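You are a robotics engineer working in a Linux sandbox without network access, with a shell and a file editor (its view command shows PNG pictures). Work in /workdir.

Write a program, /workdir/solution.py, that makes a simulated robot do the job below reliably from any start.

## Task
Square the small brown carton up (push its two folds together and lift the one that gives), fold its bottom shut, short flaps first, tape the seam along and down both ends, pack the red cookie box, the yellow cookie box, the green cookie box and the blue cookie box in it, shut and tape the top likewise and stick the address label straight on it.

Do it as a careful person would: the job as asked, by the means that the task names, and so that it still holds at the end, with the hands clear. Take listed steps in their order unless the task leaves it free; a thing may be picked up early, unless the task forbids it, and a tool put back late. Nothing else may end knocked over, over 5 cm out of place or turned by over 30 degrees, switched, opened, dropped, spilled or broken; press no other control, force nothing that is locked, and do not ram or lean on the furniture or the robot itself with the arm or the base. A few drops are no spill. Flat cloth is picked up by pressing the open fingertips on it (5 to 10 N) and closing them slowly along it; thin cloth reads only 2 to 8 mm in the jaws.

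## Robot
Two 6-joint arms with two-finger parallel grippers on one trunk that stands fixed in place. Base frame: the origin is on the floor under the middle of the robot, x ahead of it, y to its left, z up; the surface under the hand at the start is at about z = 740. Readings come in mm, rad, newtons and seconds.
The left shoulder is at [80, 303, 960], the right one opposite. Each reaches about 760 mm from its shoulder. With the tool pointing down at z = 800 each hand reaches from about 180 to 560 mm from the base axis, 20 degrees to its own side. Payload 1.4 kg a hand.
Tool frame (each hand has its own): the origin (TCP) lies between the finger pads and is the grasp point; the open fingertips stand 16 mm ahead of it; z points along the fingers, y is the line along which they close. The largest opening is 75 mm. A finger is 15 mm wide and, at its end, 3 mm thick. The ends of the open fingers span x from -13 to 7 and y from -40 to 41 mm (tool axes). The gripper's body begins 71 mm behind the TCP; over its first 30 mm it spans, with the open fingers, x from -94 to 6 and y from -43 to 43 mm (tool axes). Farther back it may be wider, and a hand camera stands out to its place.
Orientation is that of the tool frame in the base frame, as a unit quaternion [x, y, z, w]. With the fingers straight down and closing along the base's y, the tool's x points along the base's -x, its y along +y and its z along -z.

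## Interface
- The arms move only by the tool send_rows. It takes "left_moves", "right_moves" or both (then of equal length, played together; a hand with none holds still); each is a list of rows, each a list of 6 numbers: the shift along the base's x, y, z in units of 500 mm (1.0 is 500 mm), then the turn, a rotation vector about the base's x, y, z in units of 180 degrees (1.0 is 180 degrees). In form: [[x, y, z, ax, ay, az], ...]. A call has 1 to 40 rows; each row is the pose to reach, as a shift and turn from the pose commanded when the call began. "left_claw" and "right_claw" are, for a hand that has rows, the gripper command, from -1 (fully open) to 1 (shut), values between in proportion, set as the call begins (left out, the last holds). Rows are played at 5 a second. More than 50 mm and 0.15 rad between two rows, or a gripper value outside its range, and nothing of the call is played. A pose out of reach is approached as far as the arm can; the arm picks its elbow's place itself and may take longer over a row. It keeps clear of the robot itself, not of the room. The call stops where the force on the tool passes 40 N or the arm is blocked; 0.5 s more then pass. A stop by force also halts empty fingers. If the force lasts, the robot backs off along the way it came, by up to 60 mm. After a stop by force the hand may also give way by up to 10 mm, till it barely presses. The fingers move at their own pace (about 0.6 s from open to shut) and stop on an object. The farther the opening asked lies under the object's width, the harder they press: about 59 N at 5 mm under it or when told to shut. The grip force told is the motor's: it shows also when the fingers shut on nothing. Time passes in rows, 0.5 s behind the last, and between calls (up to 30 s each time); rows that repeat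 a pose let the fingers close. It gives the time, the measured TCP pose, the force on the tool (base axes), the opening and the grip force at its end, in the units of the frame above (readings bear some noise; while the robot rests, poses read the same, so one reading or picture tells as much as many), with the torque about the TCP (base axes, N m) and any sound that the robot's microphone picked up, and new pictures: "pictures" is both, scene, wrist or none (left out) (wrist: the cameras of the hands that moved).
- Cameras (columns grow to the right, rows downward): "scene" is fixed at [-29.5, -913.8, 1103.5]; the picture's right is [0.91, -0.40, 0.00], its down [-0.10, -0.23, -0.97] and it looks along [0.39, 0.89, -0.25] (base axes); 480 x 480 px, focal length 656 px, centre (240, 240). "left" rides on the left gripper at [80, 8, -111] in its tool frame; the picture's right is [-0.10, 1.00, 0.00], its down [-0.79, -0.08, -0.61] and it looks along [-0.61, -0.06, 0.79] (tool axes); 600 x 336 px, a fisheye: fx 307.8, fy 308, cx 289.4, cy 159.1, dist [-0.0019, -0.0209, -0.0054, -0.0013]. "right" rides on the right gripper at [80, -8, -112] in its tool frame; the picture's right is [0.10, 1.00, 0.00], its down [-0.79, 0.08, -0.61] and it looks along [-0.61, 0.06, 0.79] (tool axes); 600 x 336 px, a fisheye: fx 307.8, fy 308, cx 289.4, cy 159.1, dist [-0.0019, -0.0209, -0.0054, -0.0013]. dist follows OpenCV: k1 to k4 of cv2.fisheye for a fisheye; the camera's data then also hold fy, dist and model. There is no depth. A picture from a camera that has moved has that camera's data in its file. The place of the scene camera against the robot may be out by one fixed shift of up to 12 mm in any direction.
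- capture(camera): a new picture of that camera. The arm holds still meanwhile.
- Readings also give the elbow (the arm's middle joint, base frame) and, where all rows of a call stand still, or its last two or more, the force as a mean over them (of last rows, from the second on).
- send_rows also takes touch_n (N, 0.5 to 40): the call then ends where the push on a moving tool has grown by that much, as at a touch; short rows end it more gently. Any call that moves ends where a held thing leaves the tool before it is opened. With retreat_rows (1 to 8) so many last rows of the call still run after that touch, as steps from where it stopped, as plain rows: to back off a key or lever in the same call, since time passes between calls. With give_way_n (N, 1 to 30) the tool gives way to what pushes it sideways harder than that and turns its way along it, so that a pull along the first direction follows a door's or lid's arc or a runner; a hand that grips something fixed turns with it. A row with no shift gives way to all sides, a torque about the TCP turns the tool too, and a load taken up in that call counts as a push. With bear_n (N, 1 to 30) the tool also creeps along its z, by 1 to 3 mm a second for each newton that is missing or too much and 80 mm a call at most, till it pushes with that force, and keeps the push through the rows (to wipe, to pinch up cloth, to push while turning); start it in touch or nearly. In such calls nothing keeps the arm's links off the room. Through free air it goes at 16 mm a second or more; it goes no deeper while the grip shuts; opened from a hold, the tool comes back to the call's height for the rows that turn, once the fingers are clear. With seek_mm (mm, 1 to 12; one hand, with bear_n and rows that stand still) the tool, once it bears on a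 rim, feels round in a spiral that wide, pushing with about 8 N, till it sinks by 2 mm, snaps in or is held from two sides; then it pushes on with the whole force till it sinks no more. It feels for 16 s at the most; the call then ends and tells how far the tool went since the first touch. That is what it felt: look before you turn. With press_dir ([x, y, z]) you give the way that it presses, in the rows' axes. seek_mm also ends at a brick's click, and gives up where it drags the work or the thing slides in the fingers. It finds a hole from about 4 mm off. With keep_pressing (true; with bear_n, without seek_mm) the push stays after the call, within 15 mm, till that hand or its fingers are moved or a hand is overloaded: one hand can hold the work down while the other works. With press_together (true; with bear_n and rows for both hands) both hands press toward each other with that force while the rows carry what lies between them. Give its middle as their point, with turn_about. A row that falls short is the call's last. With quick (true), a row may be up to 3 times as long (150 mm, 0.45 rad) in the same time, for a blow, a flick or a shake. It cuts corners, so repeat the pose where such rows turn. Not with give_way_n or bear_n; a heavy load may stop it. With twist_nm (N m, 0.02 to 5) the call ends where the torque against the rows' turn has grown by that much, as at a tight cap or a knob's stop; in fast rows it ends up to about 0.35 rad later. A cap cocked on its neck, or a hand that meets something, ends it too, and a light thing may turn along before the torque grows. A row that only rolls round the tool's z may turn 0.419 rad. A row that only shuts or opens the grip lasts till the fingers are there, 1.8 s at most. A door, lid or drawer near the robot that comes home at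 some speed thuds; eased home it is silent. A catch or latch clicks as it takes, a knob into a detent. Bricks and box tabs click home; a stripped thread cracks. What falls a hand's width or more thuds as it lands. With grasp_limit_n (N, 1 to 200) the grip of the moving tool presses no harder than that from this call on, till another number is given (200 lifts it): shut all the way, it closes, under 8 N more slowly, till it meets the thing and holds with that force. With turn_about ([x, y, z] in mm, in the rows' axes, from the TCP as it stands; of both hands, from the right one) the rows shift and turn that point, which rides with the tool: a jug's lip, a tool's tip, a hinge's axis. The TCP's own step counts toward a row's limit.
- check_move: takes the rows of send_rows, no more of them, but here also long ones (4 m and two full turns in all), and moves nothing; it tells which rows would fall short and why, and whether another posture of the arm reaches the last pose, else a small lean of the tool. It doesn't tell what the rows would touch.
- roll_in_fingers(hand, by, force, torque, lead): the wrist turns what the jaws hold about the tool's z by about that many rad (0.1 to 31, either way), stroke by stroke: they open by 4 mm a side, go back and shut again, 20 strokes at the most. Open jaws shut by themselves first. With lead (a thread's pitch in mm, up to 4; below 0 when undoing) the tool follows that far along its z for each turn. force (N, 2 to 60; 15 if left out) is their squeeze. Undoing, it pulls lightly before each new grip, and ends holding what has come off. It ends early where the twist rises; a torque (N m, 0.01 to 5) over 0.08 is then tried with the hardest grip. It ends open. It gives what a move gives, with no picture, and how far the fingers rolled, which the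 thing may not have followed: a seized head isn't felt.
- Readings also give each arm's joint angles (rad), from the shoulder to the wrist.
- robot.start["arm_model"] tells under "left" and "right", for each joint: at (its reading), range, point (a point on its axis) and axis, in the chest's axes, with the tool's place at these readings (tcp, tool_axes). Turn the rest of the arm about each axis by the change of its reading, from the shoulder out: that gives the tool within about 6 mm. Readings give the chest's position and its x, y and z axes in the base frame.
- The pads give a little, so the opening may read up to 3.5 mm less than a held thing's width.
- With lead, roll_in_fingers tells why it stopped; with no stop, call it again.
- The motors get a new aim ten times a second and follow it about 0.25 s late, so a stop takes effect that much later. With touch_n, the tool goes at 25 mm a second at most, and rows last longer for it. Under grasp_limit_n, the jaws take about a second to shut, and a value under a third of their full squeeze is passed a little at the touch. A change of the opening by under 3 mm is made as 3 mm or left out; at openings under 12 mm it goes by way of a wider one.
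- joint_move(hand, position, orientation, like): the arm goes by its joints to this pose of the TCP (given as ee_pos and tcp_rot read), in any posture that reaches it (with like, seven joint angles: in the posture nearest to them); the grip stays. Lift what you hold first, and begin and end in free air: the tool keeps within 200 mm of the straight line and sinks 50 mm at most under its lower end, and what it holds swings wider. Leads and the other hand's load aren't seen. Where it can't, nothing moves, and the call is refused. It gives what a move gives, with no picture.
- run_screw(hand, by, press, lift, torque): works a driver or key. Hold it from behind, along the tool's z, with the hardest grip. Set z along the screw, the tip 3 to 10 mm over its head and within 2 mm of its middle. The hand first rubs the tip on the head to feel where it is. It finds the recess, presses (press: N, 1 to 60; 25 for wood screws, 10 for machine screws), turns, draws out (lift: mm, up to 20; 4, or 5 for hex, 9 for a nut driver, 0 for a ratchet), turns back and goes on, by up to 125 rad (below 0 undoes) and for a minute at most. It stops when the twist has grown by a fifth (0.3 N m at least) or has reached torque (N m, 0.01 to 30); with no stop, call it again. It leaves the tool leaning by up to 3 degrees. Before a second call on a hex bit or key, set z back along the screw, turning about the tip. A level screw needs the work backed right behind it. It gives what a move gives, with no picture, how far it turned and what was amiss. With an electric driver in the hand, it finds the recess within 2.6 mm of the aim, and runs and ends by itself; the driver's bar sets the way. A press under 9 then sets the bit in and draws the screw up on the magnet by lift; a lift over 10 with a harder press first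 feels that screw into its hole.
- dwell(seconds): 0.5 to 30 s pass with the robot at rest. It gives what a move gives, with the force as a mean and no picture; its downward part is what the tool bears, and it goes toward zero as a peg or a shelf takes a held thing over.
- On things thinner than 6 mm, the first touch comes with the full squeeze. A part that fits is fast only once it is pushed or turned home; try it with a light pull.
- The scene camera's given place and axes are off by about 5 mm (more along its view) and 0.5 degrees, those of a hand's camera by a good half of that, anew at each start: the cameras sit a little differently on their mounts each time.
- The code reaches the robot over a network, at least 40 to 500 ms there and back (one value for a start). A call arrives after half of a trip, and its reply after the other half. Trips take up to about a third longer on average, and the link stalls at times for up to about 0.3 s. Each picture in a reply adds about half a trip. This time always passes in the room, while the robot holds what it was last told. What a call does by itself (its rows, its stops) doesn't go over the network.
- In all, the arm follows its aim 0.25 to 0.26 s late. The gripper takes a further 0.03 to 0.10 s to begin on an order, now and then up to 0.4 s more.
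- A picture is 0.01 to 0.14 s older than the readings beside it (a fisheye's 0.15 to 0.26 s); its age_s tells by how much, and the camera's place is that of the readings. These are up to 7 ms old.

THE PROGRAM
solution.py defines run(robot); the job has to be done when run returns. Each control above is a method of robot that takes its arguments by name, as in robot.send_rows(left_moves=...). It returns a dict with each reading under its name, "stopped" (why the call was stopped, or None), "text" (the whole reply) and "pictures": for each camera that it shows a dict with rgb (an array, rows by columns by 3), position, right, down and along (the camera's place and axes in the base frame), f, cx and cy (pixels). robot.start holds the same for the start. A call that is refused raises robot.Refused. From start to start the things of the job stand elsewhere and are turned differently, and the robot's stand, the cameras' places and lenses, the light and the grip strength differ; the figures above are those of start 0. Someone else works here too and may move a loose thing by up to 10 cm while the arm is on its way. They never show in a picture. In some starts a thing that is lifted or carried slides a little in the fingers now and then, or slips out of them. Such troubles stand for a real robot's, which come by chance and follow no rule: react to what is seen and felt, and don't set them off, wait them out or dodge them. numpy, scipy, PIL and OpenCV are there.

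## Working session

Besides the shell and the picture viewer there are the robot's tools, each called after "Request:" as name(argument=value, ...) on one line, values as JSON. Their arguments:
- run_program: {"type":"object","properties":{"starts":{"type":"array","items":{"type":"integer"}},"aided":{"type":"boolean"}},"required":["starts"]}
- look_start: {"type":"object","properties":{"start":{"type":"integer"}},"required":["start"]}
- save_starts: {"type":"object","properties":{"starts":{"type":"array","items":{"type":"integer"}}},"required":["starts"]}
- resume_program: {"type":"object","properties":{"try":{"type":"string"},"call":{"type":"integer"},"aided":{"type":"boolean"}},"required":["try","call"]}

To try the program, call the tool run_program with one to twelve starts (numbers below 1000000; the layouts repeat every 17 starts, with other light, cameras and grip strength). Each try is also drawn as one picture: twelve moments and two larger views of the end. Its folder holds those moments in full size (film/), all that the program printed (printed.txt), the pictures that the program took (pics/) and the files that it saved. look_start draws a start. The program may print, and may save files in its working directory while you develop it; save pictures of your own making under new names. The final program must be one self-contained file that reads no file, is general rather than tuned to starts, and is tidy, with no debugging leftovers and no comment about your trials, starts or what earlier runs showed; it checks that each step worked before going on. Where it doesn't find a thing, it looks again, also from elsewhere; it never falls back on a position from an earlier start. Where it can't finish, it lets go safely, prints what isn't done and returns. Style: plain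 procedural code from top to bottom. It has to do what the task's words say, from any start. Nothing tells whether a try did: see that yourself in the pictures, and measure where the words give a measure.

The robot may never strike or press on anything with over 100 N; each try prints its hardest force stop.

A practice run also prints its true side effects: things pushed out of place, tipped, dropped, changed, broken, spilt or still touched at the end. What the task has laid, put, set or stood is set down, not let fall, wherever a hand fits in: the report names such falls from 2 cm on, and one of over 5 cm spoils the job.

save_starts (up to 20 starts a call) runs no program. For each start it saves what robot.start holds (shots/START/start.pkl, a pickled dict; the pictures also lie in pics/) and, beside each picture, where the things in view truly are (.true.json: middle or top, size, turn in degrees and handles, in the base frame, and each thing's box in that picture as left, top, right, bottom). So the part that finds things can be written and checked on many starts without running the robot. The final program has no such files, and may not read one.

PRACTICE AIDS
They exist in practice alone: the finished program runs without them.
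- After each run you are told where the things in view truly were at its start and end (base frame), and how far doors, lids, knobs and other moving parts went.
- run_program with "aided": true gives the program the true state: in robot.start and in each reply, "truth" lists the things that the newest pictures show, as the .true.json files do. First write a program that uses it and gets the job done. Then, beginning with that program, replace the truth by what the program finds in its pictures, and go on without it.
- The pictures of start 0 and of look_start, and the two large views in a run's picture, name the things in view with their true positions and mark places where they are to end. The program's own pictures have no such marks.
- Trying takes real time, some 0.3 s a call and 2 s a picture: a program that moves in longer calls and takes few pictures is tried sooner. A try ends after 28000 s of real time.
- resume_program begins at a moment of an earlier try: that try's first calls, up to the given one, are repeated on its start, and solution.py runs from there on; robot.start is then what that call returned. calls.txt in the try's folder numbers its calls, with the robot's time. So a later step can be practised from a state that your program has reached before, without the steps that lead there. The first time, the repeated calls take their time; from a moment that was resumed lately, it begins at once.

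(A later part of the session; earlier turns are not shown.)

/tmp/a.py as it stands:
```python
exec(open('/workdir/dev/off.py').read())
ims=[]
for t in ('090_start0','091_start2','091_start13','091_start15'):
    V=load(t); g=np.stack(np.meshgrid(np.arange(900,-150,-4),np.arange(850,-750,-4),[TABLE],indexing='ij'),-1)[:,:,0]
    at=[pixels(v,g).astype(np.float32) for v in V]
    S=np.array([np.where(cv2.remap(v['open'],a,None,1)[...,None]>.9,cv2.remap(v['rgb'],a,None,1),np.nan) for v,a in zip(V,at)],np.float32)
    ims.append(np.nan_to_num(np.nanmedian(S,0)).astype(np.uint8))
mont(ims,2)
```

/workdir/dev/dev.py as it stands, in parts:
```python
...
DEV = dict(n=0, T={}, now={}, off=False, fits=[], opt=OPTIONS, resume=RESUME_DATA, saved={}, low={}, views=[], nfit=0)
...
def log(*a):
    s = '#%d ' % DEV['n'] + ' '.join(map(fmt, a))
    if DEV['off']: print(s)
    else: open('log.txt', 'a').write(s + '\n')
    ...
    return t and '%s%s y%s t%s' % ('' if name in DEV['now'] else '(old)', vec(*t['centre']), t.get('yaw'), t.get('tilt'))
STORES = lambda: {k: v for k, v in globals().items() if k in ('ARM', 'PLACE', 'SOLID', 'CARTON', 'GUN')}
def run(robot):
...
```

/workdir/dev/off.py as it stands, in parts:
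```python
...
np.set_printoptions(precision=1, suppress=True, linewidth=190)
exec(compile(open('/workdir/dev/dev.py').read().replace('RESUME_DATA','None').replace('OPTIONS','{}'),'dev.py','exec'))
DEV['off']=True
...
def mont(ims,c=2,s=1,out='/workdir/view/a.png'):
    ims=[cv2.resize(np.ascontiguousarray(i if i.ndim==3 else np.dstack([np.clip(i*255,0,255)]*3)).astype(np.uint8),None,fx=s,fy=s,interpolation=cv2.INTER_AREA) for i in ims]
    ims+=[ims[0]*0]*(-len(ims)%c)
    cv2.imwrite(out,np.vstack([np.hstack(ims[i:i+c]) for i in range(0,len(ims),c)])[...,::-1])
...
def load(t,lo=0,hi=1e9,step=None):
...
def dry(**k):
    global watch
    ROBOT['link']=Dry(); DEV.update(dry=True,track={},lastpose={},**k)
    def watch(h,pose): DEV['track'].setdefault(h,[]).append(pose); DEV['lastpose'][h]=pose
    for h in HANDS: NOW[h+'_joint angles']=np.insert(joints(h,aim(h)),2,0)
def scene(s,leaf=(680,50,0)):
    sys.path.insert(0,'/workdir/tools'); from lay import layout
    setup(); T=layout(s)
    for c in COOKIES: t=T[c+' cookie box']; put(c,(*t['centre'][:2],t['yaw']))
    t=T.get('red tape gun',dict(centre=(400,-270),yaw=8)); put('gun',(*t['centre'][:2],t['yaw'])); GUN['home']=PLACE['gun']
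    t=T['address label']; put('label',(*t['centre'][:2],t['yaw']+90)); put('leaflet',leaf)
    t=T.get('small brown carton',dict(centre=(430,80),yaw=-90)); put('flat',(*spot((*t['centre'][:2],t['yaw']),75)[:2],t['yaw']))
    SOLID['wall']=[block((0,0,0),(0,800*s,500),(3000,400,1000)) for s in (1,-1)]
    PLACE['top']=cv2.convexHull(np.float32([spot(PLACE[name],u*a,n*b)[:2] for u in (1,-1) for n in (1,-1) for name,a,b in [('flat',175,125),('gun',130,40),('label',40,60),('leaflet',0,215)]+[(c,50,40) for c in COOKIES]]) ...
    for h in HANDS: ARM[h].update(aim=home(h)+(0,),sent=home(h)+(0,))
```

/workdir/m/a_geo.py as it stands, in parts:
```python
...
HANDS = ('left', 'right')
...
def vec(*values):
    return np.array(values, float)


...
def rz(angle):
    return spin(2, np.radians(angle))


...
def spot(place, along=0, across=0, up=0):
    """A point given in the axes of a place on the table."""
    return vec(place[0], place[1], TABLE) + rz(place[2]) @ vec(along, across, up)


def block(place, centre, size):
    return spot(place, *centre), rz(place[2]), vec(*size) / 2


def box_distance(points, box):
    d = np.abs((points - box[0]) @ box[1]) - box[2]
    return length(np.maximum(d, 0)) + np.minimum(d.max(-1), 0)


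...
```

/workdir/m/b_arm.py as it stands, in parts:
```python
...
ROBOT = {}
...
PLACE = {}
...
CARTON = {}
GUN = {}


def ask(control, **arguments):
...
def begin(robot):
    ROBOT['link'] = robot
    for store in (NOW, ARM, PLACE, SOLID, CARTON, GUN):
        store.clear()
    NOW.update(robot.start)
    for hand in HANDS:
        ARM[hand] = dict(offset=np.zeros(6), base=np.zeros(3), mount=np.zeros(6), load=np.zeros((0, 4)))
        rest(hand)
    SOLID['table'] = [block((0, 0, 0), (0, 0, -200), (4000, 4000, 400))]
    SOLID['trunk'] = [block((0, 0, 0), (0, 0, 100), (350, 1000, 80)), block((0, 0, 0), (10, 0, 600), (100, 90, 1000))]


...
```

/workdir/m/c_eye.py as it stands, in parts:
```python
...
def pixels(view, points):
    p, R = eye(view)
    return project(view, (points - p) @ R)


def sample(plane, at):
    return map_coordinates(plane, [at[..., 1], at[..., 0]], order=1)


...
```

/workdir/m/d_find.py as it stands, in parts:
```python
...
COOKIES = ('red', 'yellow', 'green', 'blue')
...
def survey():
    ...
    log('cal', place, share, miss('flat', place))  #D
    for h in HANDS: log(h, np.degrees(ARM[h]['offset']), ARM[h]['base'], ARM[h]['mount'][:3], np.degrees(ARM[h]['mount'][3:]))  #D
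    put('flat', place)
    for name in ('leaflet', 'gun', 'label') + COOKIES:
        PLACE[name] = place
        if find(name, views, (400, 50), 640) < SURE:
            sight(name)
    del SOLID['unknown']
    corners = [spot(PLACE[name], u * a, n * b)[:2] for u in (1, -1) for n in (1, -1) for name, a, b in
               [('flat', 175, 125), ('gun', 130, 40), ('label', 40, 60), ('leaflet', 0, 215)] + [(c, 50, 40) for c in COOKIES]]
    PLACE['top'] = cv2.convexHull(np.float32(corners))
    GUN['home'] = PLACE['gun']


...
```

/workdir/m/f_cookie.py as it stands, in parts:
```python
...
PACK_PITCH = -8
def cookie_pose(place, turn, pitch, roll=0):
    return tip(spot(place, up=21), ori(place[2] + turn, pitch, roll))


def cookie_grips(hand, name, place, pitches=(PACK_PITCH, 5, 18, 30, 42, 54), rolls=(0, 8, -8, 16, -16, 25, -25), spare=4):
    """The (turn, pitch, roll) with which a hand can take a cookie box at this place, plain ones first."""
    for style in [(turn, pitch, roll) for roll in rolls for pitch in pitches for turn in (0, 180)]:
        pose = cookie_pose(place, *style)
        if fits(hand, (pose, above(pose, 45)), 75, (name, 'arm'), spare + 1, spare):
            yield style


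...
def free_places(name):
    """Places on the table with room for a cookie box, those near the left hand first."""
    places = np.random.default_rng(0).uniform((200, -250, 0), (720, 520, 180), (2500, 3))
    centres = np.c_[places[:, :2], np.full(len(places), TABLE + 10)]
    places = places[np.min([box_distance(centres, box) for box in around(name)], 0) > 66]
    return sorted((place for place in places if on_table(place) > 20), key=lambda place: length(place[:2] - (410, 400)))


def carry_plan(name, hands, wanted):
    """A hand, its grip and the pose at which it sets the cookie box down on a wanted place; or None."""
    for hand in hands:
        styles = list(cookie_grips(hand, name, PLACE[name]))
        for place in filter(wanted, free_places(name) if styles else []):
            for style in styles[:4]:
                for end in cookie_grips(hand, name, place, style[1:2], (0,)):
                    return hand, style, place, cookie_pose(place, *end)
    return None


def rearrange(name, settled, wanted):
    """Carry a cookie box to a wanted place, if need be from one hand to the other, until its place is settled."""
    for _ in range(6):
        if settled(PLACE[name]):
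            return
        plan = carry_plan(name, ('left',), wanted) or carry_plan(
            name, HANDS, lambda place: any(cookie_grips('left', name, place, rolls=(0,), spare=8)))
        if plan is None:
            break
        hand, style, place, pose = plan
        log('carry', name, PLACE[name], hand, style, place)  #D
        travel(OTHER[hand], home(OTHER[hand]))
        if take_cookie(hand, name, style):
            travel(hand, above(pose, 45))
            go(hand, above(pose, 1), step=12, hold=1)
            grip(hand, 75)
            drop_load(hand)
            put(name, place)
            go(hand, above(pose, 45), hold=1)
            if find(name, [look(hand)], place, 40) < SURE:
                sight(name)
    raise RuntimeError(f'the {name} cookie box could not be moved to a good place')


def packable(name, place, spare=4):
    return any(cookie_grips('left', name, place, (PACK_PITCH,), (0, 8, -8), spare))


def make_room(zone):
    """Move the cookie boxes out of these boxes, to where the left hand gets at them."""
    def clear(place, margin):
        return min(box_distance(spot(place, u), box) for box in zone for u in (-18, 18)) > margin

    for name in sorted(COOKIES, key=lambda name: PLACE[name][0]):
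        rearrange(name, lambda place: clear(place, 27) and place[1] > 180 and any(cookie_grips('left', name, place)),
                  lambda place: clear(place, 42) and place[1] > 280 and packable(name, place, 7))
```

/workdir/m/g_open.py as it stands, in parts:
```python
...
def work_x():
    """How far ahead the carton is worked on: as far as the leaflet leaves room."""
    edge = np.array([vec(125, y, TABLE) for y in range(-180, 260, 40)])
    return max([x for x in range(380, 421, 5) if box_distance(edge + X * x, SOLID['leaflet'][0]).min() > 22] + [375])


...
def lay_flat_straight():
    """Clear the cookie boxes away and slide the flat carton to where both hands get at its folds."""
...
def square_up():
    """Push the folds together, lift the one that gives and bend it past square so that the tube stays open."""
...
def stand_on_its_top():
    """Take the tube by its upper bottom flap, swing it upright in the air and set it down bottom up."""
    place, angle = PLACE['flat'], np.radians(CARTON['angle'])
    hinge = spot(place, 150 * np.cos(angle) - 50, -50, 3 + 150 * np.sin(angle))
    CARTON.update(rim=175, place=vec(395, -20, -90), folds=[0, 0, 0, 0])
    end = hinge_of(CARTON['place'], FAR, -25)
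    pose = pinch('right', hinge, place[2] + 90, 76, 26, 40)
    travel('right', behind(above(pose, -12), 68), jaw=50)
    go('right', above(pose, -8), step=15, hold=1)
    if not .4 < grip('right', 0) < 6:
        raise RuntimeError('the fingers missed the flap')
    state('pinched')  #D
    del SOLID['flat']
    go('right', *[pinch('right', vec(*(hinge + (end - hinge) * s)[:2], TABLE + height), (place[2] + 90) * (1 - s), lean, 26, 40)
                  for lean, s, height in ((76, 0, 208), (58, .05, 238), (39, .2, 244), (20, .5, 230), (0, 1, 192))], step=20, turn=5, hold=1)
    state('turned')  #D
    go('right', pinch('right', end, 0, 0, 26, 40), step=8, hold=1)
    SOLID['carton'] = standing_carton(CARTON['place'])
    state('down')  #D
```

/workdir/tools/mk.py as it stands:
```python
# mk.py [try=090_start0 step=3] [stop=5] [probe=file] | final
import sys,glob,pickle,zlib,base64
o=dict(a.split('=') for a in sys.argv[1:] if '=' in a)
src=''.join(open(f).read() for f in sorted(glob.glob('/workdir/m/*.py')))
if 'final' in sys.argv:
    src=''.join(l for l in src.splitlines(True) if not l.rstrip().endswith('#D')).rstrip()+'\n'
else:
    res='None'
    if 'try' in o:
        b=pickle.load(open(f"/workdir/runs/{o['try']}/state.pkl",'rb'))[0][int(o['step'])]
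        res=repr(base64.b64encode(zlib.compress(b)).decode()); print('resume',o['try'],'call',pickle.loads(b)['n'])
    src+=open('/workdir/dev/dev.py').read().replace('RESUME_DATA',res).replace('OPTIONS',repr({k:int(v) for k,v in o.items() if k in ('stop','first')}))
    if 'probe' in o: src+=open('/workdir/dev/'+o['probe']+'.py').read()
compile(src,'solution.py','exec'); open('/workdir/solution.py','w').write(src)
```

View /workdir/view/a.png

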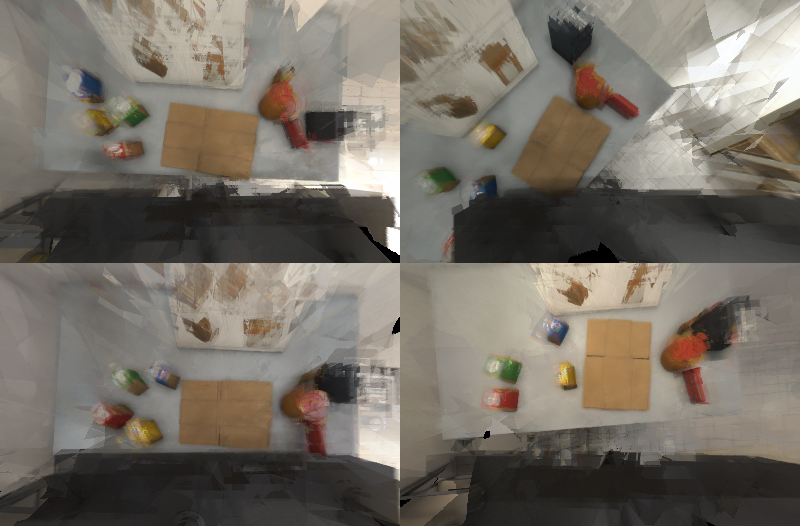

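```bash
cd /workdir && python3 - <<'E'
s=open('m/d_find.py').read()
a=s.index("    corners = [spot(PLACE[name], u * a")
s=s[:a]+'''    mark_table()


def mark_table():
    """Note the part of the table that may be used: it runs along the leaflet, from the label's end to the left."""
    points = np.array([spot(place) - spot(PLACE['leaflet']) for place in PLACE.values()]) @ rz(PLACE['leaflet'][2])
    depth, right = 30 - points[:, 0].min(), points[:, 1].min()
    ROBOT['top'] = block(PLACE['leaflet'], (-depth / 2, right + 470, 0), (depth, 1020, 2000))
    GUN['home'] = PLACE['gun']


def on_table(place):
    return -box_distance(spot(place), ROBOT['top'])


'''
s=s.replace("ROBOT['top']","ROOM['top']")
open('m/d_find.py','w').write(s)
s=open('m/b_arm.py').read()
s=s.replace("GUN = {}\n","GUN = {}\nROOM = {}\n").replace("CARTON, GUN)","CARTON, GUN, ROOM)")
open('m/b_arm.py','w').write(s)
s=open('dev/dev.py').read().replace("'CARTON', 'GUN')","'CARTON', 'GUN', 'ROOM')"); open('dev/dev.py','w').write(s)
s=open('dev/off.py').read(); a=s.index("    PLACE['top']="); b=s.index("\n",a); s=s[:a]+"    mark_table()"+s[b:]; open('dev/off.py','w').write(s)
s=open('m/f_cookie.py').read()
a=s.index("def carry_plan"); b=s.index("        log('carry'")
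s=s[:a]+'''def carry_plans(name, wishes):
    """Ways to carry a cookie box, as (hand, grip, new place, pose there), for each (hand, test of a place) in turn."""
    for hand, wanted in wishes:
        styles = list(cookie_grips(hand, name, PLACE[name]))
        for place in filter(wanted, free_places(name) if styles else []):
            for style in styles[:4]:
                for end in cookie_grips(hand, name, place, style[1:2], (0,), 7):
                    yield hand, style, place, cookie_pose(place, *end)


def packable(name, place, spare):
    return any(cookie_grips('left', name, place, (PACK_PITCH,), (0, 8, -8), spare))


def rearrange(name, good):
    """Carry a cookie box, if need be from one hand to the other, until good(place, margin) holds."""
    def handy(place):
        return any(cookie_grips('left', name, place, rolls=(0,), spare=8))

    for _ in range(6):
        if good(PLACE[name], 0):
            return
        wishes = [('left', lambda place: good(place, 12) and packable(name, place, 7)), ('left', lambda place: good(place, 12))]
        plan = next(carry_plans(name, wishes + [(hand, handy) for hand in HANDS if not handy(PLACE[name])]), None)
        if plan is None:
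            break
        hand, style, place, pose = plan
'''+s[b:]
a=s.index("def packable(name, place, spare=4)")
s=s[:a]+'''def make_room(zone):
    """Move the cookie boxes out of these boxes, to where the left hand gets at them."""
    def good(place, margin):
        return (min(box_distance(spot(place, u), box) for box in zone for u in (-18, 18)) > 27 + margin
                and place[1] > 180 + 8 * margin and any(cookie_grips('left', name, place)))

    for name in sorted(COOKIES, key=lambda name: -PLACE[name][1]):
        rearrange(name, good)


'''
s=s.replace("(720, 520, 180), (2500, 3)","(720, 535, 180), (4000, 3)").replace("(410, 400)","(410, 430)")
open('m/f_cookie.py','w').write(s)
E
sed -i 's/^for s,leaf in .*/for s,leaf in ((6,(720,0,0)),(4,(820,100,0)),(13,(650,-76,0)),(16,(830,100,0)),(3,(690,50,0)),(7,(676,-30,0)),(15,(800,43,5))):/' /tmp/a.py; N=100 tools/o | grep -v took
```

```text
/tmp/a.py:7: RuntimeWarning: All-NaN slice encountered
  ims.append(np.nan_to_num(np.nanmedian(S,0)).astype(np.uint8))
```

```bash
cd /workdir && cat > dev/d1.py <<'E'
exec(open('/workdir/dev/off.py').read())
def see_flat(): return PLACE['flat']
def look(h): return None
def find(*a): return 1
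def fit(views,c,shape,start,*a): return vec(*start),1
def truth(n): return ''
LEAF={0:(650,85,-3),1:(740,50,0),3:(690,50,0),4:(820,100,0),5:(758,156,0),6:(720,0,0),7:(676,-30,0),8:(810,50,0),9:(713,125,0),10:(670,50,0),11:(770,50,0),12:(800,50,0),13:(650,-76,0),14:(720,50,0),15:(800,43,5),16:(830,100,0)}
E
cat > /tmp/a.py <<'E'
exec(open('/workdir/dev/d1.py').read())
for s in (6,4,13,16,3,7,15):
    scene(s,LEAF[s]); dry(mute=('table','flat')+COOKIES,held=52,sthr=6,thr=8); print('start',s,work_x()); t=time.time()
    try:
        lay_flat_straight(); print(PLACE['flat'],time.time()-t); DEV['held']=2
        if s in (6,13): square_up(); stand_on_its_top()
    except RuntimeError as e: print(e)
E
N=100 tools/o | grep -v took
```

```text
start 6 420
#0 carry blue [510. 350. -75.] left (0, -8, 0) [419.8 438.9 15.6]
#9 carry yellow [368. 337. -101.] left (0, -8, 0) [518.6 488. 119.8]
[420. 120. -90.] 0.7071449756622314
#44 tube [420. -55. -90. 85.] 1 
   stand_on_its_top:112 r J3:11 trunk=0
   stand_on_its_top:113 r J3:13 trunk=7
start 4 420
#49 carry yellow [543. 223. 1.] left (0, 5, 0) [445.5 487.7 26.5]
the green cookie box could not be moved to a good place
start 13 395
#58 carry green [424. 297. 36.] left (0, -8, 0) [410.9 432.3 78.9]
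#67 carry yellow [232. 238. 28.] left (0, -8, 0) [507.8 422.1 124.5]
#76 carry blue [438. 177. 68.] left (0, -8, 0) [316.6 495. 170.3]
[395.  20. -90.] 0.9047226905822754
#111 tube [395. -55. -90. 85.] 1 
   stand_on_its_top:112 r J3:11 trunk=-9
   stand_on_its_top:113 r J3:12 trunk=-5
start 16 420
#116 carry green [387. 268. 102.] left (0, -8, 0) [395.7 460.3 15.8]
the blue cookie box could not be moved to a good place
start 3 420
#125 carry green [434. 375. -44.] left (0, -8, 0) [410.9 432.3 78.9]
#134 carry yellow [338. 258. -169.] left (180, 5, 0) [501.9 402.9 48.8]
#143 carry blue [499. 221. -153.] left (180, 30, 0) [329.7 507.8 118.5]
[420.  70. -90.] 1.0918049812316895
start 7 420
#157 carry green [467. 402. 163.] left (180, -8, 0) [410.9 432.3 78.9]
#166 carry blue [483. 228. 123.] left (180, -8, 0) [507.8 422.1 124.5]
[420. 100. -90.] 0.566601037979126
start 15 420
#180 carry yellow [440. 176. 9.] left (0, 18, 0) [401.7 499.9 96.5]
[420.  70. -90.] 0.43660593032836914
```

```bash
cd /workdir && sed -i "s/pitches=(PACK_PITCH, 5, 18, 30, 42, 54), rolls=(0, 8, -8, 16, -16, 25, -25)/pitches=(PACK_PITCH, 5, 18, 30, 40, 50, 60), rolls=(0, 8, -8, 16, -16, 24, -24, 32, -32)/" m/f_cookie.py && sed -i "s/behind(above(pose, -12), 68), jaw=50/behind(above(pose, -3), 66), jaw=68/; s/90, 76, 26, 40)/90, 74, 26, 40)/; s/((76, 0, 208)/((74, 0, 210)/" m/g_open.py && python3 tools/mk.py
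```

```text
(no output)
```

Request:
run_program(starts=[0,4,8,13,16], aided=true)

```text
start 0: the program ran to its end; ended at 163 s after 88 calls; force stops 0; side effects: none; picture: runs/092_start0/film.png
truly, at the start (base frame, mm): small brown carton middle [350.0, 84.0, 741.0], turned -99.0 degrees; red cookie box middle [305.0, 311.0, 759.0], turned -77.0 degrees; small brown carton inside top [306.0, 91.0, 818.0], turned -99.0 degrees; yellow cookie box middle [413.0, 425.0, 759.0], turned -144.0 degrees; green cookie box middle [437.0, 292.0, 759.0], turned -54.0 degrees; blue cookie box middle [534.0, 454.0, 759.0], turned 179.0 degrees; address label middle [371.0, -434.0, 815.0], turned -90.0 degrees; small brown carton back bottom flap middle [239.0, -50.0, 750.0], turned to 0.0 degrees (shut 90.0, open 0.0); small brown carton back wall middle [326.0, -64.0, 750.0], turned to 178.0 degrees (shut 90.0, open 0.0); small brown carton right wall middle [322.0, -89.0, 744.0], turned to 2.0 degrees (shut 90.0, open 0.0); small brown carton front bottom flap middle [263.0, 98.0, 741.0], turned to 0.0 degrees (shut 90.0, open 0.0); small brown carton left bottom flap middle [271.0, 122.0, 748.0], turned to 0.0 degrees (shut 90.0, open 0.0); small brown carton left wall middle [354.0, 108.0, 748.0], turned to 2.0 degrees (shut 90.0, open 0.0); small brown carton back top flap middle [413.0, -78.0, 750.0], turned to 0.0 degrees (shut 90.0, open 0.0); small brown carton right top flap middle [405.0, -103.0, 744.0], turned to -0.0 degrees (shut 90.0, open 0.0); small brown carton front top flap middle [437.0, 70.0, 741.0], turned to 0.0 degrees (shut 90.0, open 0.0)
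truly, at the end (base frame, mm): red cookie box middle [305.0, 311.0, 759.0], turned -77.0 degrees; small brown carton inside top [306.0, 91.0, 818.0], turned -99.0 degrees; yellow cookie box middle [413.0, 425.0, 759.0], turned -144.0 degrees; green cookie box middle [437.0, 292.0, 759.0], turned -54.0 degrees; blue cookie box middle [534.0, 454.0, 759.0], turned 179.0 degrees; address label middle [371.0, -434.0, 815.0], turned -90.0 degrees; small brown carton back bottom flap middle [239.0, -50.0, 750.0], turned to 0.0 degrees (shut 90.0, open 0.0); small brown carton back wall middle [326.0, -64.0, 750.0], turned to 178.0 degrees (shut 90.0, open 0.0); small brown carton right wall middle [322.0, -89.0, 744.0], turned to 2.0 degrees (shut 90.0, open 0.0); small brown carton right top flap middle [405.0, -103.0, 744.0], turned to -0.0 degrees (shut 90.0, open 0.0); small brown carton back top flap middle [413.0, -78.0, 750.0], turned to 0.0 degrees (shut 90.0, open 0.0); small brown carton front bottom flap middle [263.0, 98.0, 741.0], turned to 0.0 degrees (shut 90.0, open 0.0); small brown carton left bottom flap middle [271.0, 122.0, 748.0], turned to 0.0 degrees (shut 90.0, open 0.0); small brown carton left wall middle [354.0, 108.0, 748.0], turned to 2.0 degrees (shut 90.0, open 0.0); red tape gun middle [444.0, -260.0, 769.0], turned 20.0 degrees; small brown carton front top flap middle [437.0, 70.0, 741.0], turned to 0.0 degrees (shut 90.0, open 0.0)
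truly, parts that move: small brown carton back bottom flap turns from 90 (shut) to 0 (open) degrees: 0 at the start, 0 to 0 on the way, 0 at the end; small brown carton back wall turns from 90 (shut) to 0 (open) degrees: 178 at the start, 178 to 178 on the way, 178 at the end; small brown carton right wall turns from 90 (shut) to 0 (open) degrees: 2 at the start, 2 to 2 on the way, 2 at the end; small brown carton front bottom flap turns from 90 (shut) to 0 (open) degrees: 0 at the start, 0 to 0 on the way, 0 at the end; small brown carton left bottom flap turns from 90 (shut) to 0 (open) degrees: 0 at the start, 0 to 0 on the way, 0 at the end; small brown carton left wall turns from 90 (shut) to 0 (open) degrees: 2 at the start, 2 to 2 on the way, 2 at the end; small brown carton back top flap turns from 90 (shut) to 0 (open) degrees: 0 at the start, 0 to 0 on the way, 0 at the end; small brown carton right top flap turns from 90 (shut) to 0 (open) degrees: -0 at the start, -0 to -0 on the way, -0 at the end
FAIL 0 # 88 the blue was not found

start 4: the program ran to its end; ended at 261 s after 128 calls; force stops 0; side effects: post carton is still touched; post carton right is still touched; post carton left is still touched; picture: runs/092_start4/film.png
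truly, at the start (base frame, mm): small brown carton middle [456.0, 30.0, 741.0], turned -101.0 degrees; red cookie box middle [437.0, 376.0, 759.0], turned -102.0 degrees; small brown carton inside top [412.0, 39.0, 818.0], turned -101.0 degrees; yellow cookie box middle [543.0, 223.0, 759.0], turned 1.0 degrees; green cookie box middle [688.0, 219.0, 759.0], turned 95.0 degrees; blue cookie box middle [632.0, -95.0, 759.0], turned -161.0 degrees; address label middle [447.0, -472.0, 815.0], turned -91.0 degrees; small brown carton left bottom flap middle [378.0, 71.0, 748.0], turned to 0.0 degrees (shut 90.0, open 0.0); label feeder middle [473.0, -472.0, 777.0], turned -91.0 degrees; small brown carton front bottom flap middle [370.0, 47.0, 741.0], turned to 0.0 degrees (shut 90.0, open 0.0); small brown carton left wall middle [461.0, 55.0, 748.0], turned to 2.0 degrees (shut 90.0, open 0.0); red tape gun middle [425.0, -311.0, 769.0], turned 6.0 degrees; small brown carton left top flap middle [544.0, 38.0, 748.0], turned to 0.0 degrees (shut 90.0, open 0.0); small brown carton front top flap middle [542.0, 13.0, 741.0], turned to 0.0 degrees (shut 90.0, open 0.0); small brown carton back bottom flap middle [340.0, -100.0, 750.0], turned to 0.0 degrees (shut 90.0, open 0.0); small brown carton right bottom flap middle [339.0, -125.0, 744.0], turned to -0.0 degrees (shut 90.0, open 0.0)
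truly, at the end (base frame, mm): red cookie box middle [437.0, 376.0, 759.0], turned -102.0 degrees; small brown carton inside top [377.0, 91.0, 819.0], turned -89.0 degrees; yellow cookie box middle [370.0, 472.0, 759.0], turned 97.0 degrees; green cookie box middle [688.0, 219.0, 759.0], turned 95.0 degrees; blue cookie box middle [494.0, 487.0, 759.0], turned 163.0 degrees; address label middle [447.0, -472.0, 815.0], turned -91.0 degrees; small brown carton right wall middle [426.0, -81.0, 754.0], turned to 10.0 degrees (shut 90.0, open 0.0); small brown carton left wall middle [421.0, 119.0, 759.0], turned to 10.0 degrees (shut 90.0, open 0.0); small brown carton back wall middle [425.0, -55.0, 771.0], turned to 170.0 degrees (shut 90.0, open 0.0); small brown carton right bottom flap middle [341.0, -83.0, 754.0], turned to 0.1 degrees (shut 90.0, open 0.0); small brown carton right top flap middle [510.0, -79.0, 754.0], turned to -0.0 degrees (shut 90.0, open 0.0); small brown carton left bottom flap middle [337.0, 117.0, 759.0], turned to -0.0 degrees (shut 90.0, open 0.0); small brown carton left top flap middle [506.0, 121.0, 759.0], turned to -0.0 degrees (shut 90.0, open 0.0); small brown carton back bottom flap middle [337.0, -57.0, 771.0], turned to -0.0 degrees (shut 90.0, open 0.0); small brown carton back top flap middle [513.0, -53.0, 771.0], turned to 0.0 degrees (shut 90.0, open 0.0); small brown carton front bottom flap middle [334.0, 91.0, 742.0], turned to 0.1 degrees (shut 90.0, open 0.0)
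truly, parts that move: small brown carton left bottom flap turns from 90 (shut) to 0 (open) degrees: 0 at the start, 0 to 0 on the way, -0 at the end; small brown carton front bottom flap turns from 90 (shut) to 0 (open) degrees: 0 at the start, 0 to 0.1 on the way, 0.1 at the end; small brown carton left wall turns from 90 (shut) to 0 (open) degrees: 2 at the start, 2 to 10 on the way, 10 at the end; small brown carton left top flap turns from 90 (shut) to 0 (open) degrees: 0 at the start, 0 to 0 on the way, -0 at the end; small brown carton front top flap turns from 90 (shut) to 0 (open) degrees: 0 at the start, 0 to 0 on the way, 0 at the end; small brown carton back bottom flap turns from 90 (shut) to 0 (open) degrees: 0 at the start, 0 to 0 on the way, -0 at the end; small brown carton right bottom flap turns from 90 (shut) to 0 (open) degrees: -0 at the start, -0 to 0.1 on the way, 0.1 at the end; small brown carton right wall turns from 90 (shut) to 0 (open) degrees: 2 at the start, 2 to 10 on the way, 10 at the end
FAIL 2 # 128 a pose lies out of the left arm's reach

start 8: the program ran to its end; ended at 130 s after 69 calls; force stops 0; side effects: post carton left is still touched; post carton back bottom is still touched; picture: runs/092_start8/film.png
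truly, at the start (base frame, mm): red cookie box middle [408.0, 445.0, 759.0], turned 2.0 degrees; small brown carton inside top [445.0, 28.0, 818.0], turned 96.0 degrees; yellow cookie box middle [539.0, 376.0, 759.0], turned 101.0 degrees; green cookie box middle [653.0, 314.0, 759.0], turned -131.0 degrees; blue cookie box middle [600.0, 201.0, 759.0], turned -85.0 degrees; address label middle [549.0, -397.0, 815.0], turned -99.0 degrees; small brown carton left top flap middle [319.0, -10.0, 748.0], turned to 0.0 degrees (shut 90.0, open 0.0); small brown carton front top flap middle [313.0, 14.0, 741.0], turned to 0.0 degrees (shut 90.0, open 0.0); small brown carton left wall middle [403.0, -1.0, 748.0], turned to 2.0 degrees (shut 90.0, open 0.0); small brown carton left bottom flap middle [487.0, 7.0, 748.0], turned to 0.0 degrees (shut 90.0, open 0.0); small brown carton back top flap middle [297.0, 163.0, 750.0], turned to 0.0 degrees (shut 90.0, open 0.0); small brown carton front bottom flap middle [488.0, 33.0, 741.0], turned to 0.0 degrees (shut 90.0, open 0.0); small brown carton right top flap middle [298.0, 189.0, 744.0], turned to -0.0 degrees (shut 90.0, open 0.0); small brown carton back wall middle [385.0, 173.0, 750.0], turned to 178.0 degrees (shut 90.0, open 0.0); red tape gun middle [464.0, -268.0, 769.0], turned -1.0 degrees; small brown carton right wall middle [382.0, 198.0, 744.0], turned to 2.0 degrees (shut 90.0, open 0.0)
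truly, at the end (base frame, mm): small brown carton middle [401.0, 24.0, 741.0], turned 96.0 degrees; red cookie box middle [408.0, 445.0, 759.0], turned 2.0 degrees; small brown carton inside top [445.0, 28.0, 818.0], turned 96.0 degrees; yellow cookie box middle [539.0, 376.0, 759.0], turned 101.0 degrees; green cookie box middle [653.0, 314.0, 759.0], turned -131.0 degrees; blue cookie box middle [600.0, 201.0, 759.0], turned -85.0 degrees; address label middle [549.0, -397.0, 815.0], turned -99.0 degrees; small brown carton back bottom flap middle [472.0, 182.0, 750.0], turned to 0.5 degrees (shut 90.0, open 0.0); small brown carton left wall middle [403.0, -1.0, 747.0], turned to 2.0 degrees (shut 90.0, open 0.0); small brown carton left top flap middle [319.0, -10.0, 747.0], turned to 0.0 degrees (shut 90.0, open 0.0); small brown carton front top flap middle [313.0, 14.0, 741.0], turned to 0.0 degrees (shut 90.0, open 0.0); small brown carton back wall middle [385.0, 173.0, 750.0], turned to 178.0 degrees (shut 90.0, open 0.0); small brown carton left bottom flap middle [487.0, 7.0, 747.0], turned to 0.0 degrees (shut 90.0, open 0.0); small brown carton front bottom flap middle [488.0, 33.0, 742.0], turned to 0.0 degrees (shut 90.0, open 0.0); small brown carton back top flap middle [297.0, 163.0, 750.0], turned to 0.0 degrees (shut 90.0, open 0.0); red tape gun middle [464.0, -268.0, 769.0], turned -1.0 degrees
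truly, parts that move: small brown carton left top flap turns from 90 (shut) to 0 (open) degrees: 0 at the start, 0 to 0 on the way, 0 at the end; small brown carton front top flap turns from 90 (shut) to 0 (open) degrees: 0 at the start, 0 to 0 on the way, 0 at the end; small brown carton left wall turns from 90 (shut) to 0 (open) degrees: 2 at the start, 2 to 2 on the way, 2 at the end; small brown carton left bottom flap turns from 90 (shut) to 0 (open) degrees: 0 at the start, 0 to 0 on the way, 0 at the end; small brown carton back top flap turns from 90 (shut) to 0 (open) degrees: 0 at the start, 0 to 0 on the way, 0 at the end; small brown carton front bottom flap turns from 90 (shut) to 0 (open) degrees: 0 at the start, 0 to 0 on the way, 0 at the end; small brown carton right top flap turns from 90 (shut) to 0 (open) degrees: -0 at the start, -0 to -0 on the way, -0 at the end; small brown carton back wall turns from 90 (shut) to 0 (open) degrees: 178 at the start, 178 to 178 on the way, 178 at the end
FAIL 1 # 69 a pose lies out of the right arm's reach

start 13: the program ran to its end; ended at 236 s after 125 calls; force stops 0; side effects: post carton is still touched; post carton right is still touched; post carton left is still touched; picture: runs/092_start13/film.png
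truly, at the start (base frame, mm): small brown carton middle [306.0, 25.0, 741.0], turned -93.0 degrees; red cookie box middle [293.0, 355.0, 759.0], turned -42.0 degrees; small brown carton inside top [261.0, 28.0, 818.0], turned -93.0 degrees; yellow cookie box middle [232.0, 238.0, 759.0], turned 28.0 degrees; green cookie box middle [424.0, 297.0, 759.0], turned 36.0 degrees; blue cookie box middle [438.0, 177.0, 759.0], turned 68.0 degrees; address label middle [369.0, -458.0, 815.0], turned -93.0 degrees; small brown carton back wall middle [299.0, -124.0, 750.0], turned to 178.0 degrees (shut 90.0, open 0.0); small brown carton back bottom flap middle [211.0, -120.0, 750.0], turned to 0.0 degrees (shut 90.0, open 0.0); small brown carton front bottom flap middle [218.0, 30.0, 741.0], turned to 0.0 degrees (shut 90.0, open 0.0); small brown carton left wall middle [307.0, 51.0, 748.0], turned to 2.0 degrees (shut 90.0, open 0.0); small brown carton left bottom flap middle [223.0, 55.0, 748.0], turned to 0.0 degrees (shut 90.0, open 0.0); small brown carton back top flap middle [387.0, -128.0, 750.0], turned to 0.0 degrees (shut 90.0, open 0.0); small brown carton front top flap middle [394.0, 21.0, 741.0], turned to 0.0 degrees (shut 90.0, open 0.0); small brown carton left top flap middle [392.0, 47.0, 748.0], turned to 0.0 degrees (shut 90.0, open 0.0); red tape gun middle [298.0, -331.0, 769.0], turned 7.0 degrees
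truly, at the end (base frame, mm): red cookie box middle [293.0, 355.0, 759.0], turned -42.0 degrees; small brown carton inside top [398.0, 104.0, 830.0], turned -127.0 degrees; yellow cookie box middle [503.0, 406.0, 759.0], turned 49.0 degrees; green cookie box middle [411.0, 432.0, 759.0], turned 79.0 degrees; blue cookie box middle [318.0, 495.0, 759.0], turned -10.0 degrees; address label middle [369.0, -458.0, 815.0], turned -93.0 degrees; small brown carton right wall middle [324.0, -69.0, 778.0], turned to 2.1 degrees (shut 90.0, open 0.0); small brown carton left wall middle [443.0, 91.0, 757.0], turned to 2.1 degrees (shut 90.0, open 0.0); small brown carton back wall middle [339.0, -48.0, 781.0], turned to 177.9 degrees (shut 90.0, open 0.0); small brown carton right bottom flap middle [256.0, -18.0, 778.0], turned to 0.0 degrees (shut 90.0, open 0.0); small brown carton right top flap middle [392.0, -119.0, 778.0], turned to -0.0 degrees (shut 90.0, open 0.0); small brown carton left bottom flap middle [376.0, 141.0, 757.0], turned to 0.0 degrees (shut 90.0, open 0.0); small brown carton left top flap middle [511.0, 40.0, 757.0], turned to 0.0 degrees (shut 90.0, open 0.0); small brown carton back bottom flap middle [269.0, 5.0, 781.0], turned to 0.0 degrees (shut 90.0, open 0.0); small brown carton back top flap middle [410.0, -101.0, 781.0], turned to 0.0 degrees (shut 90.0, open 0.0); small brown carton front bottom flap middle [357.0, 123.0, 754.0], turned to 0.4 degrees (shut 90.0, open 0.0)
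truly, parts that move: small brown carton back wall turns from 90 (shut) to 0 (open) degrees: 178 at the start, 177.9 to 178 on the way, 177.9 at the end; small brown carton back bottom flap turns from 90 (shut) to 0 (open) degrees: 0 at the start, 0 to 0 on the way, 0 at the end; small brown carton front bottom flap turns from 90 (shut) to 0 (open) degrees: 0 at the start, 0 to 0.5 on the way, 0.4 at the end; small brown carton left wall turns from 90 (shut) to 0 (open) degrees: 2 at the start, 2 to 2.1 on the way, 2.1 at the end; small brown carton left bottom flap turns from 90 (shut) to 0 (open) degrees: 0 at the start, 0 to 0 on the way, 0 at the end; small brown carton back top flap turns from 90 (shut) to 0 (open) degrees: 0 at the start, 0 to 0 on the way, 0 at the end; small brown carton front top flap turns from 90 (shut) to 0 (open) degrees: 0 at the start, 0 to 0.1 on the way, 0 at the end; small brown carton left top flap turns from 90 (shut) to 0 (open) degrees: 0 at the start, 0 to 0 on the way, 0 at the end
FAIL 2 # 125 a pose lies out of the left arm's reach

start 16: the program ran to its end; ended at 154 s after 77 calls; force stops 0; side effects: none; picture: runs/092_start16/film.png
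truly, at the start (base frame, mm): red cookie box middle [495.0, 415.0, 759.0], turned -148.0 degrees; small brown carton inside top [418.0, 87.0, 818.0], turned -95.0 degrees; yellow cookie box middle [644.0, 333.0, 759.0], turned -137.0 degrees; green cookie box middle [387.0, 268.0, 759.0], turned 102.0 degrees; blue cookie box middle [680.0, -14.0, 759.0], turned 97.0 degrees; address label middle [550.0, -449.0, 815.0], turned -94.0 degrees; small brown carton back bottom flap middle [362.0, -59.0, 750.0], turned to 0.0 degrees (shut 90.0, open 0.0); small brown carton right bottom flap middle [363.0, -84.0, 744.0], turned to -0.0 degrees (shut 90.0, open 0.0); small brown carton back wall middle [449.0, -66.0, 750.0], turned to 178.0 degrees (shut 90.0, open 0.0); small brown carton right wall middle [447.0, -92.0, 744.0], turned to 2.0 degrees (shut 90.0, open 0.0); small brown carton front bottom flap middle [375.0, 90.0, 741.0], turned to 0.0 degrees (shut 90.0, open 0.0); small brown carton left bottom flap middle [380.0, 115.0, 748.0], turned to 0.0 degrees (shut 90.0, open 0.0); small brown carton back top flap middle [537.0, -74.0, 750.0], turned to 0.0 degrees (shut 90.0, open 0.0); small brown carton right top flap middle [532.0, -99.0, 744.0], turned to -0.0 degrees (shut 90.0, open 0.0); small brown carton left wall middle [464.0, 108.0, 748.0], turned to 2.0 degrees (shut 90.0, open 0.0); small brown carton front top flap middle [550.0, 76.0, 741.0], turned to 0.0 degrees (shut 90.0, open 0.0)
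truly, at the end (base frame, mm): small brown carton middle [462.0, 83.0, 741.0], turned -95.0 degrees; red cookie box middle [495.0, 415.0, 759.0], turned -148.0 degrees; small brown carton inside top [418.0, 87.0, 818.0], turned -95.0 degrees; yellow cookie box middle [644.0, 333.0, 759.0], turned -137.0 degrees; green cookie box middle [379.0, 431.0, 759.0], turned 18.0 degrees; blue cookie box middle [680.0, -14.0, 759.0], turned 97.0 degrees; address label middle [550.0, -449.0, 815.0], turned -94.0 degrees; red tape gun middle [483.0, -320.0, 769.0], turned 6.0 degrees; small brown carton left bottom flap middle [380.0, 115.0, 748.0], turned to 0.0 degrees (shut 90.0, open 0.0); small brown carton right bottom flap middle [363.0, -84.0, 744.0], turned to -0.0 degrees (shut 90.0, open 0.0); small brown carton back bottom flap middle [362.0, -59.0, 750.0], turned to 0.0 degrees (shut 90.0, open 0.0); small brown carton front bottom flap middle [375.0, 90.0, 741.0], turned to 0.0 degrees (shut 90.0, open 0.0); small brown carton left wall middle [464.0, 108.0, 748.0], turned to 2.0 degrees (shut 90.0, open 0.0); small brown carton right wall middle [447.0, -92.0, 744.0], turned to 2.0 degrees (shut 90.0, open 0.0); small brown carton back wall middle [449.0, -66.0, 750.0], turned to 178.0 degrees (shut 90.0, open 0.0); label feeder middle [576.0, -451.0, 777.0], turned -94.0 degrees
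truly, parts that move: small brown carton back bottom flap turns from 90 (shut) to 0 (open) degrees: 0 at the start, 0 to 0 on the way, 0 at the end; small brown carton right bottom flap turns from 90 (shut) to 0 (open) degrees: -0 at the start, -0 to -0 on the way, -0 at the end; small brown carton back wall turns from 90 (shut) to 0 (open) degrees: 178 at the start, 178 to 178 on the way, 178 at the end; small brown carton right wall turns from 90 (shut) to 0 (open) degrees: 2 at the start, 2 to 2 on the way, 2 at the end; small brown carton front bottom flap turns from 90 (shut) to 0 (open) degrees: 0 at the start, 0 to 0 on the way, 0 at the end; small brown carton left bottom flap turns from 90 (shut) to 0 (open) degrees: 0 at the start, 0 to 0 on the way, 0 at the end; small brown carton back top flap turns from 90 (shut) to 0 (open) degrees: 0 at the start, 0 to 0 on the way, 0 at the end; small brown carton right top flap turns from 90 (shut) to 0 (open) degrees: -0 at the start, -0 to -0 on the way, -0 at the end
FAIL 1 # 77 the blue cookie box could not be moved to a good place
```

```bash
cd /workdir; cat > tools/l <<'E'
#!/bin/bash
# l TRY FROM [TO]: log lines of calls FROM..TO
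awk -v a=${2:-0} -v b=${3:-9999} '{n=substr($1,2)+0} (substr($1,1,1)!="#"||(n>=a&&n<=b))' /workdir/runs/$1/log.txt | cut -c1-${W:-170} | head -${N:-50}
E
chmod +x tools/l; tools/l 092_start0 55 | grep -E "blue|FAIL"; tools/l 092_start4 62; tools/l 092_start8 62; tools/l 092_start13 88 116;  grep -h leaflet runs/092_start{4,8,16}/log.txt
```

```text
#64 not found blue [528. 446. 85.] 0.26
#66 not found blue [439.7 53.6 35. ] 0.06
#68 not found blue [439.7 53.6 35. ] 0.06
#70 not found blue [475.7 33.6 175. ] 0.07
#88 not found blue [532. 450. 180.] 0.22
#88 FAIL the blue was not found ['survey', 'sight']
#64 cal [439.9 -44.5 258.7] 0.92 miss [-1.8 -0.8 -0.3]
#64 left [0. 0.2 0.3 2.1 -1.1 1.4] [11.6 6.3 -0.3] [1.1 0.3 -1.9] [0.1 -0.1 -0. ]
#64 right [0.6 0.3 0.2 0.3 1.9 2.5] [2. -1.5 3.1] [1.4 -0.3 -1.1] [-0.1 -0.2 0. ]
#64 leaflet [808. -130. 5.] 0.48 0.48 miss [-7. -5. 5.]
#64 gun [424.9 -311.2 6.3] 0.94 0.75 miss [-0.1 -0.2 0.3]
#64 label [447.5 -474.1 -1.2] 0.65 0.48 miss [0.5 -2.1 -0.2]
#64 red [435.5 375.7 77.2] 0.62 0.69 miss [-1.5 -0.3 -0.8]
#64 yellow [541.7 222.9 1.3] 0.69 0.80 miss [-1.3 -0.1 0.3]
#64 green [686.1 219.6 94.7] 0.55 0.74 miss [-1.9 0.6 -0.3]
#64 blue [631.9 -95.9 16.7] 0.55 0.72 miss [-0.1 -0.9 -2.3]
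#64 == 1 laying the carton straight t 125 cpu 19
#64 carry yellow [541.7 222.9 1.3] left (0, 5, 0) [373.8 471.6 96.2]
#67 yellow [541.6 222.3 0.8] 0.74 0.79 miss [-1.4 -0.7 -0.2]
#70 took yellow (0, 5, 0) 52.1 [540. 224. 803.] y1.0 t1
#75 yellow [371. 476.2 96.1] 0.81 0.79 miss [1. 4.2 -0.9]
#75 carry blue [631.9 -95.9 16.7] right (0, 50, 0) [374.3 278. 64.4]
#78 blue [637.9 -92.9 18.5] 0.61 0.79 miss [5.9 2.1 -0.5]
#81 took blue (0, 50, 0) 52.1 [625. -94. 796.] y-161.0 t1
#86 not found blue [378.3 286. 65. ] 0.24
#88 not found blue [326.3 170. 50. ] 0.19
#88 not found blue [326.3 170. 50. ] 0.19
#90 blue [371.3 267. 65.4] 0.47 0.85 miss [-1.7 -4. 0.4]
#90 carry blue [371.3 267. 65.4] left (0, 5, 0) [491.1 490.7 162.4]
#93 blue [371.2 269.3 63.5] 0.77 0.68 miss [-1.8 -1.7 -1.5]
#96 took blue (0, 5, 0) 52.1 [371. 272. 811.] y-116.0 t0
#101 blue [497.9 487.5 163.8] 0.74 0.74 miss [3.9 0.5 0.8]
#103 flat [440.2 -45.1 81.3] 0.57 0.73 miss [-1.5 -1.5 -177.7]
#110 flat [422.8 11.1 90.3] 0.57 0.67 miss [-4.9 -7.9 -178.7]
#117 flat [422. 16.2 90. ] 0.58 0.66 miss [-5.7 -2.8 -179. ]
#117 == 2 squaring the carton up t 244 cpu 23
#121 0 l d[-2 10 0] F[-1 7 6] w0 r d[-1 -14 2] F[-3 -6 11] w28 th2
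#122 0 l d[-1 -7 5] F[2 4 1] w0 r d[2 -2 4] F[-2 -6 2] w28 th2
#123 1 l d[-1 -7 4] F[0 8 1] w0 r d[3 0 4] F[-1 -9 2] w29 th2
#124 1 l d[-1 -8 5] F[-1 13 2] w0 r d[5 3 5] F[1 -14 2] w29 th2
#125 4 l d[-1 -8 5] F[-1 13 2] w0 r d[5 2 3] F[0 -15 1] w29 th2
#126 7 l d[-1 -8 5] F[0 13 0] w0 r d[3 2 0] F[1 -14 -1] w29 th4
#127 10 l d[-1 -8 5] F[-1 12 1] w0 r d[3 1 1] F[0 -14 0] w29 th7
#128 14 l d[-2 -6 2] F[-1 10 0] w0 r d[2 0 0] F[-1 -11 0] w29 th10
#128 REACH left [523. 161.2 754. ] [8.6 88.9 13.5 84.9 56.5 -32.3]
#128 FAIL a pose lies out of the left arm's reach ['square_up', 'move']
#64 cal [390.6 98.8 96.2] 0.90 miss [-2.5 0.2 0.2]
#64 left [0.3 0.3 0.2 -2.8 -0. -1.8] [-10.5 1.8 4.2] [2. -0.1 -3.8] [0.1 -0.3 0.1]
#64 right [0.3 0.7 0.9 1.5 -0. 2. ] [13.6 -4.3 2.8] [1. 1.4 -0.9] [-0.1 -0.1 -0.1]
#64 leaflet [800. -38. 5.] 0.51 0.51 miss [-6. -2. 5.]
#64 gun [464.2 -266.4 0.2] 0.93 0.77 miss [0.2 1.6 1.2]
#64 label [548.2 -397.8 350.1] 0.73 0.68 miss [-0.8 -0.8 -0.9]
#64 red [407.3 447.1 2. ] 0.63 0.78 miss [-0.7 2.1 0. ]
#64 yellow [538.3 377.4 100.1] 0.50 0.69 miss [-0.7 1.4 -0.9]
#64 green [649.5 314. 48. ] 0.63 0.71 miss [-3.5 0. -1. ]
#64 blue [598.1 199.9 94.4] 0.54 0.64 miss [-1.9 -1.1 -0.6]
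#64 == 1 laying the carton straight t 107 cpu 19
#66 flat [390.8 94.6 96.2] 0.60 0.99 miss [-2.3 -4. 0.2]
#69 REACH right [479.9 -18.5 763.8] [30.8 80.6 21.8 73. 80.1 6.1]
#69 FAIL a pose lies out of the right arm's reach ['lay_flat_straight', 'slide_flat', 'move']
#89 blue [436.6 178.1 67.5] 0.72 0.79 miss [-1.4 1.1 -0.5]
#92 took blue (0, -8, 0) 52.0 [436. 177. 808.] y68.0 t0
#97 blue [318.7 495.9 169.6] 0.64 0.68 miss [0.7 0.9 -0.4]
#99 flat [302.5 -51.2 86.3] 0.59 0.82 miss [0.4 -1.3 179.3]
#106 flat [372.9 10.7 269.9] 0.55 0.99 miss [-5.1 -3.3 -0.1]
#113 flat [376.3 10.7 92.4] 0.55 0.82 miss [-4.7 -6.3 -177.6]
#113 == 2 squaring the carton up t 215 cpu 22
#64 leaflet [808. -130. 5.] 0.48 0.48 miss [-7. -5. 5.]
#64 leaflet [800. -38. 5.] 0.51 0.51 miss [-6. -2. 5.]
#64 leaflet [840. -70. 0.] 0.53 0.53 
```

```bash
cd /workdir && cat > /tmp/a.py <<'E'
exec(open('/workdir/dev/off.py').read())
ims=[]
for t,lo,hi,P,K in (('092_start0',0,64,(534,454,179),3),('092_start4',86,93,(373,271,65),3)):
    V=load(t,lo,hi); k=0
    for v in V:
        c=pixels(v,spot(P,up=30)).astype(int)
        if 45<c[0]<555 and 45<c[1]<290 and v['open'][c[1],c[0]]>.5 and k<K:
            k+=1; sl=np.s_[c[1]-45:c[1]+45,c[0]-45:c[0]+45]
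            ims+=[v['rgb'][sl],(np.dstack([v['brown'],v['grey'],v['blue']])*255)[sl]]
            at=pixels(v,np.array([spot(P,u,n,38) for u in (-28,28) for n in (-18,18)])); rgb=np.array([sample(v['rgb'][...,i].astype(float),at) for i in range(3)]).T
            print(v['n'],rgb.round().tolist())
mont(ims,6,1.6)
E
tools/o
```

```text
16 [[78.0, 87.0, 107.0], [79.0, 89.0, 110.0], [49.0, 80.0, 126.0], [50.0, 83.0, 125.0]]
18 [[63.0, 81.0, 113.0], [66.0, 87.0, 122.0], [46.0, 76.0, 115.0], [49.0, 83.0, 130.0]]
22 [[45.0, 74.0, 112.0], [44.0, 69.0, 105.0], [44.0, 71.0, 110.0], [40.0, 65.0, 98.0]]
86 [[69.0, 55.0, 35.0], [91.0, 74.0, 52.0], [124.0, 125.0, 115.0], [131.0, 131.0, 119.0]]
90 [[16.0, 46.0, 81.0], [22.0, 55.0, 99.0], [37.0, 66.0, 105.0], [145.0, 167.0, 187.0]]
93 [[43.0, 93.0, 161.0], [39.0, 89.0, 157.0], [39.0, 64.0, 100.0], [34.0, 52.0, 76.0]]
```

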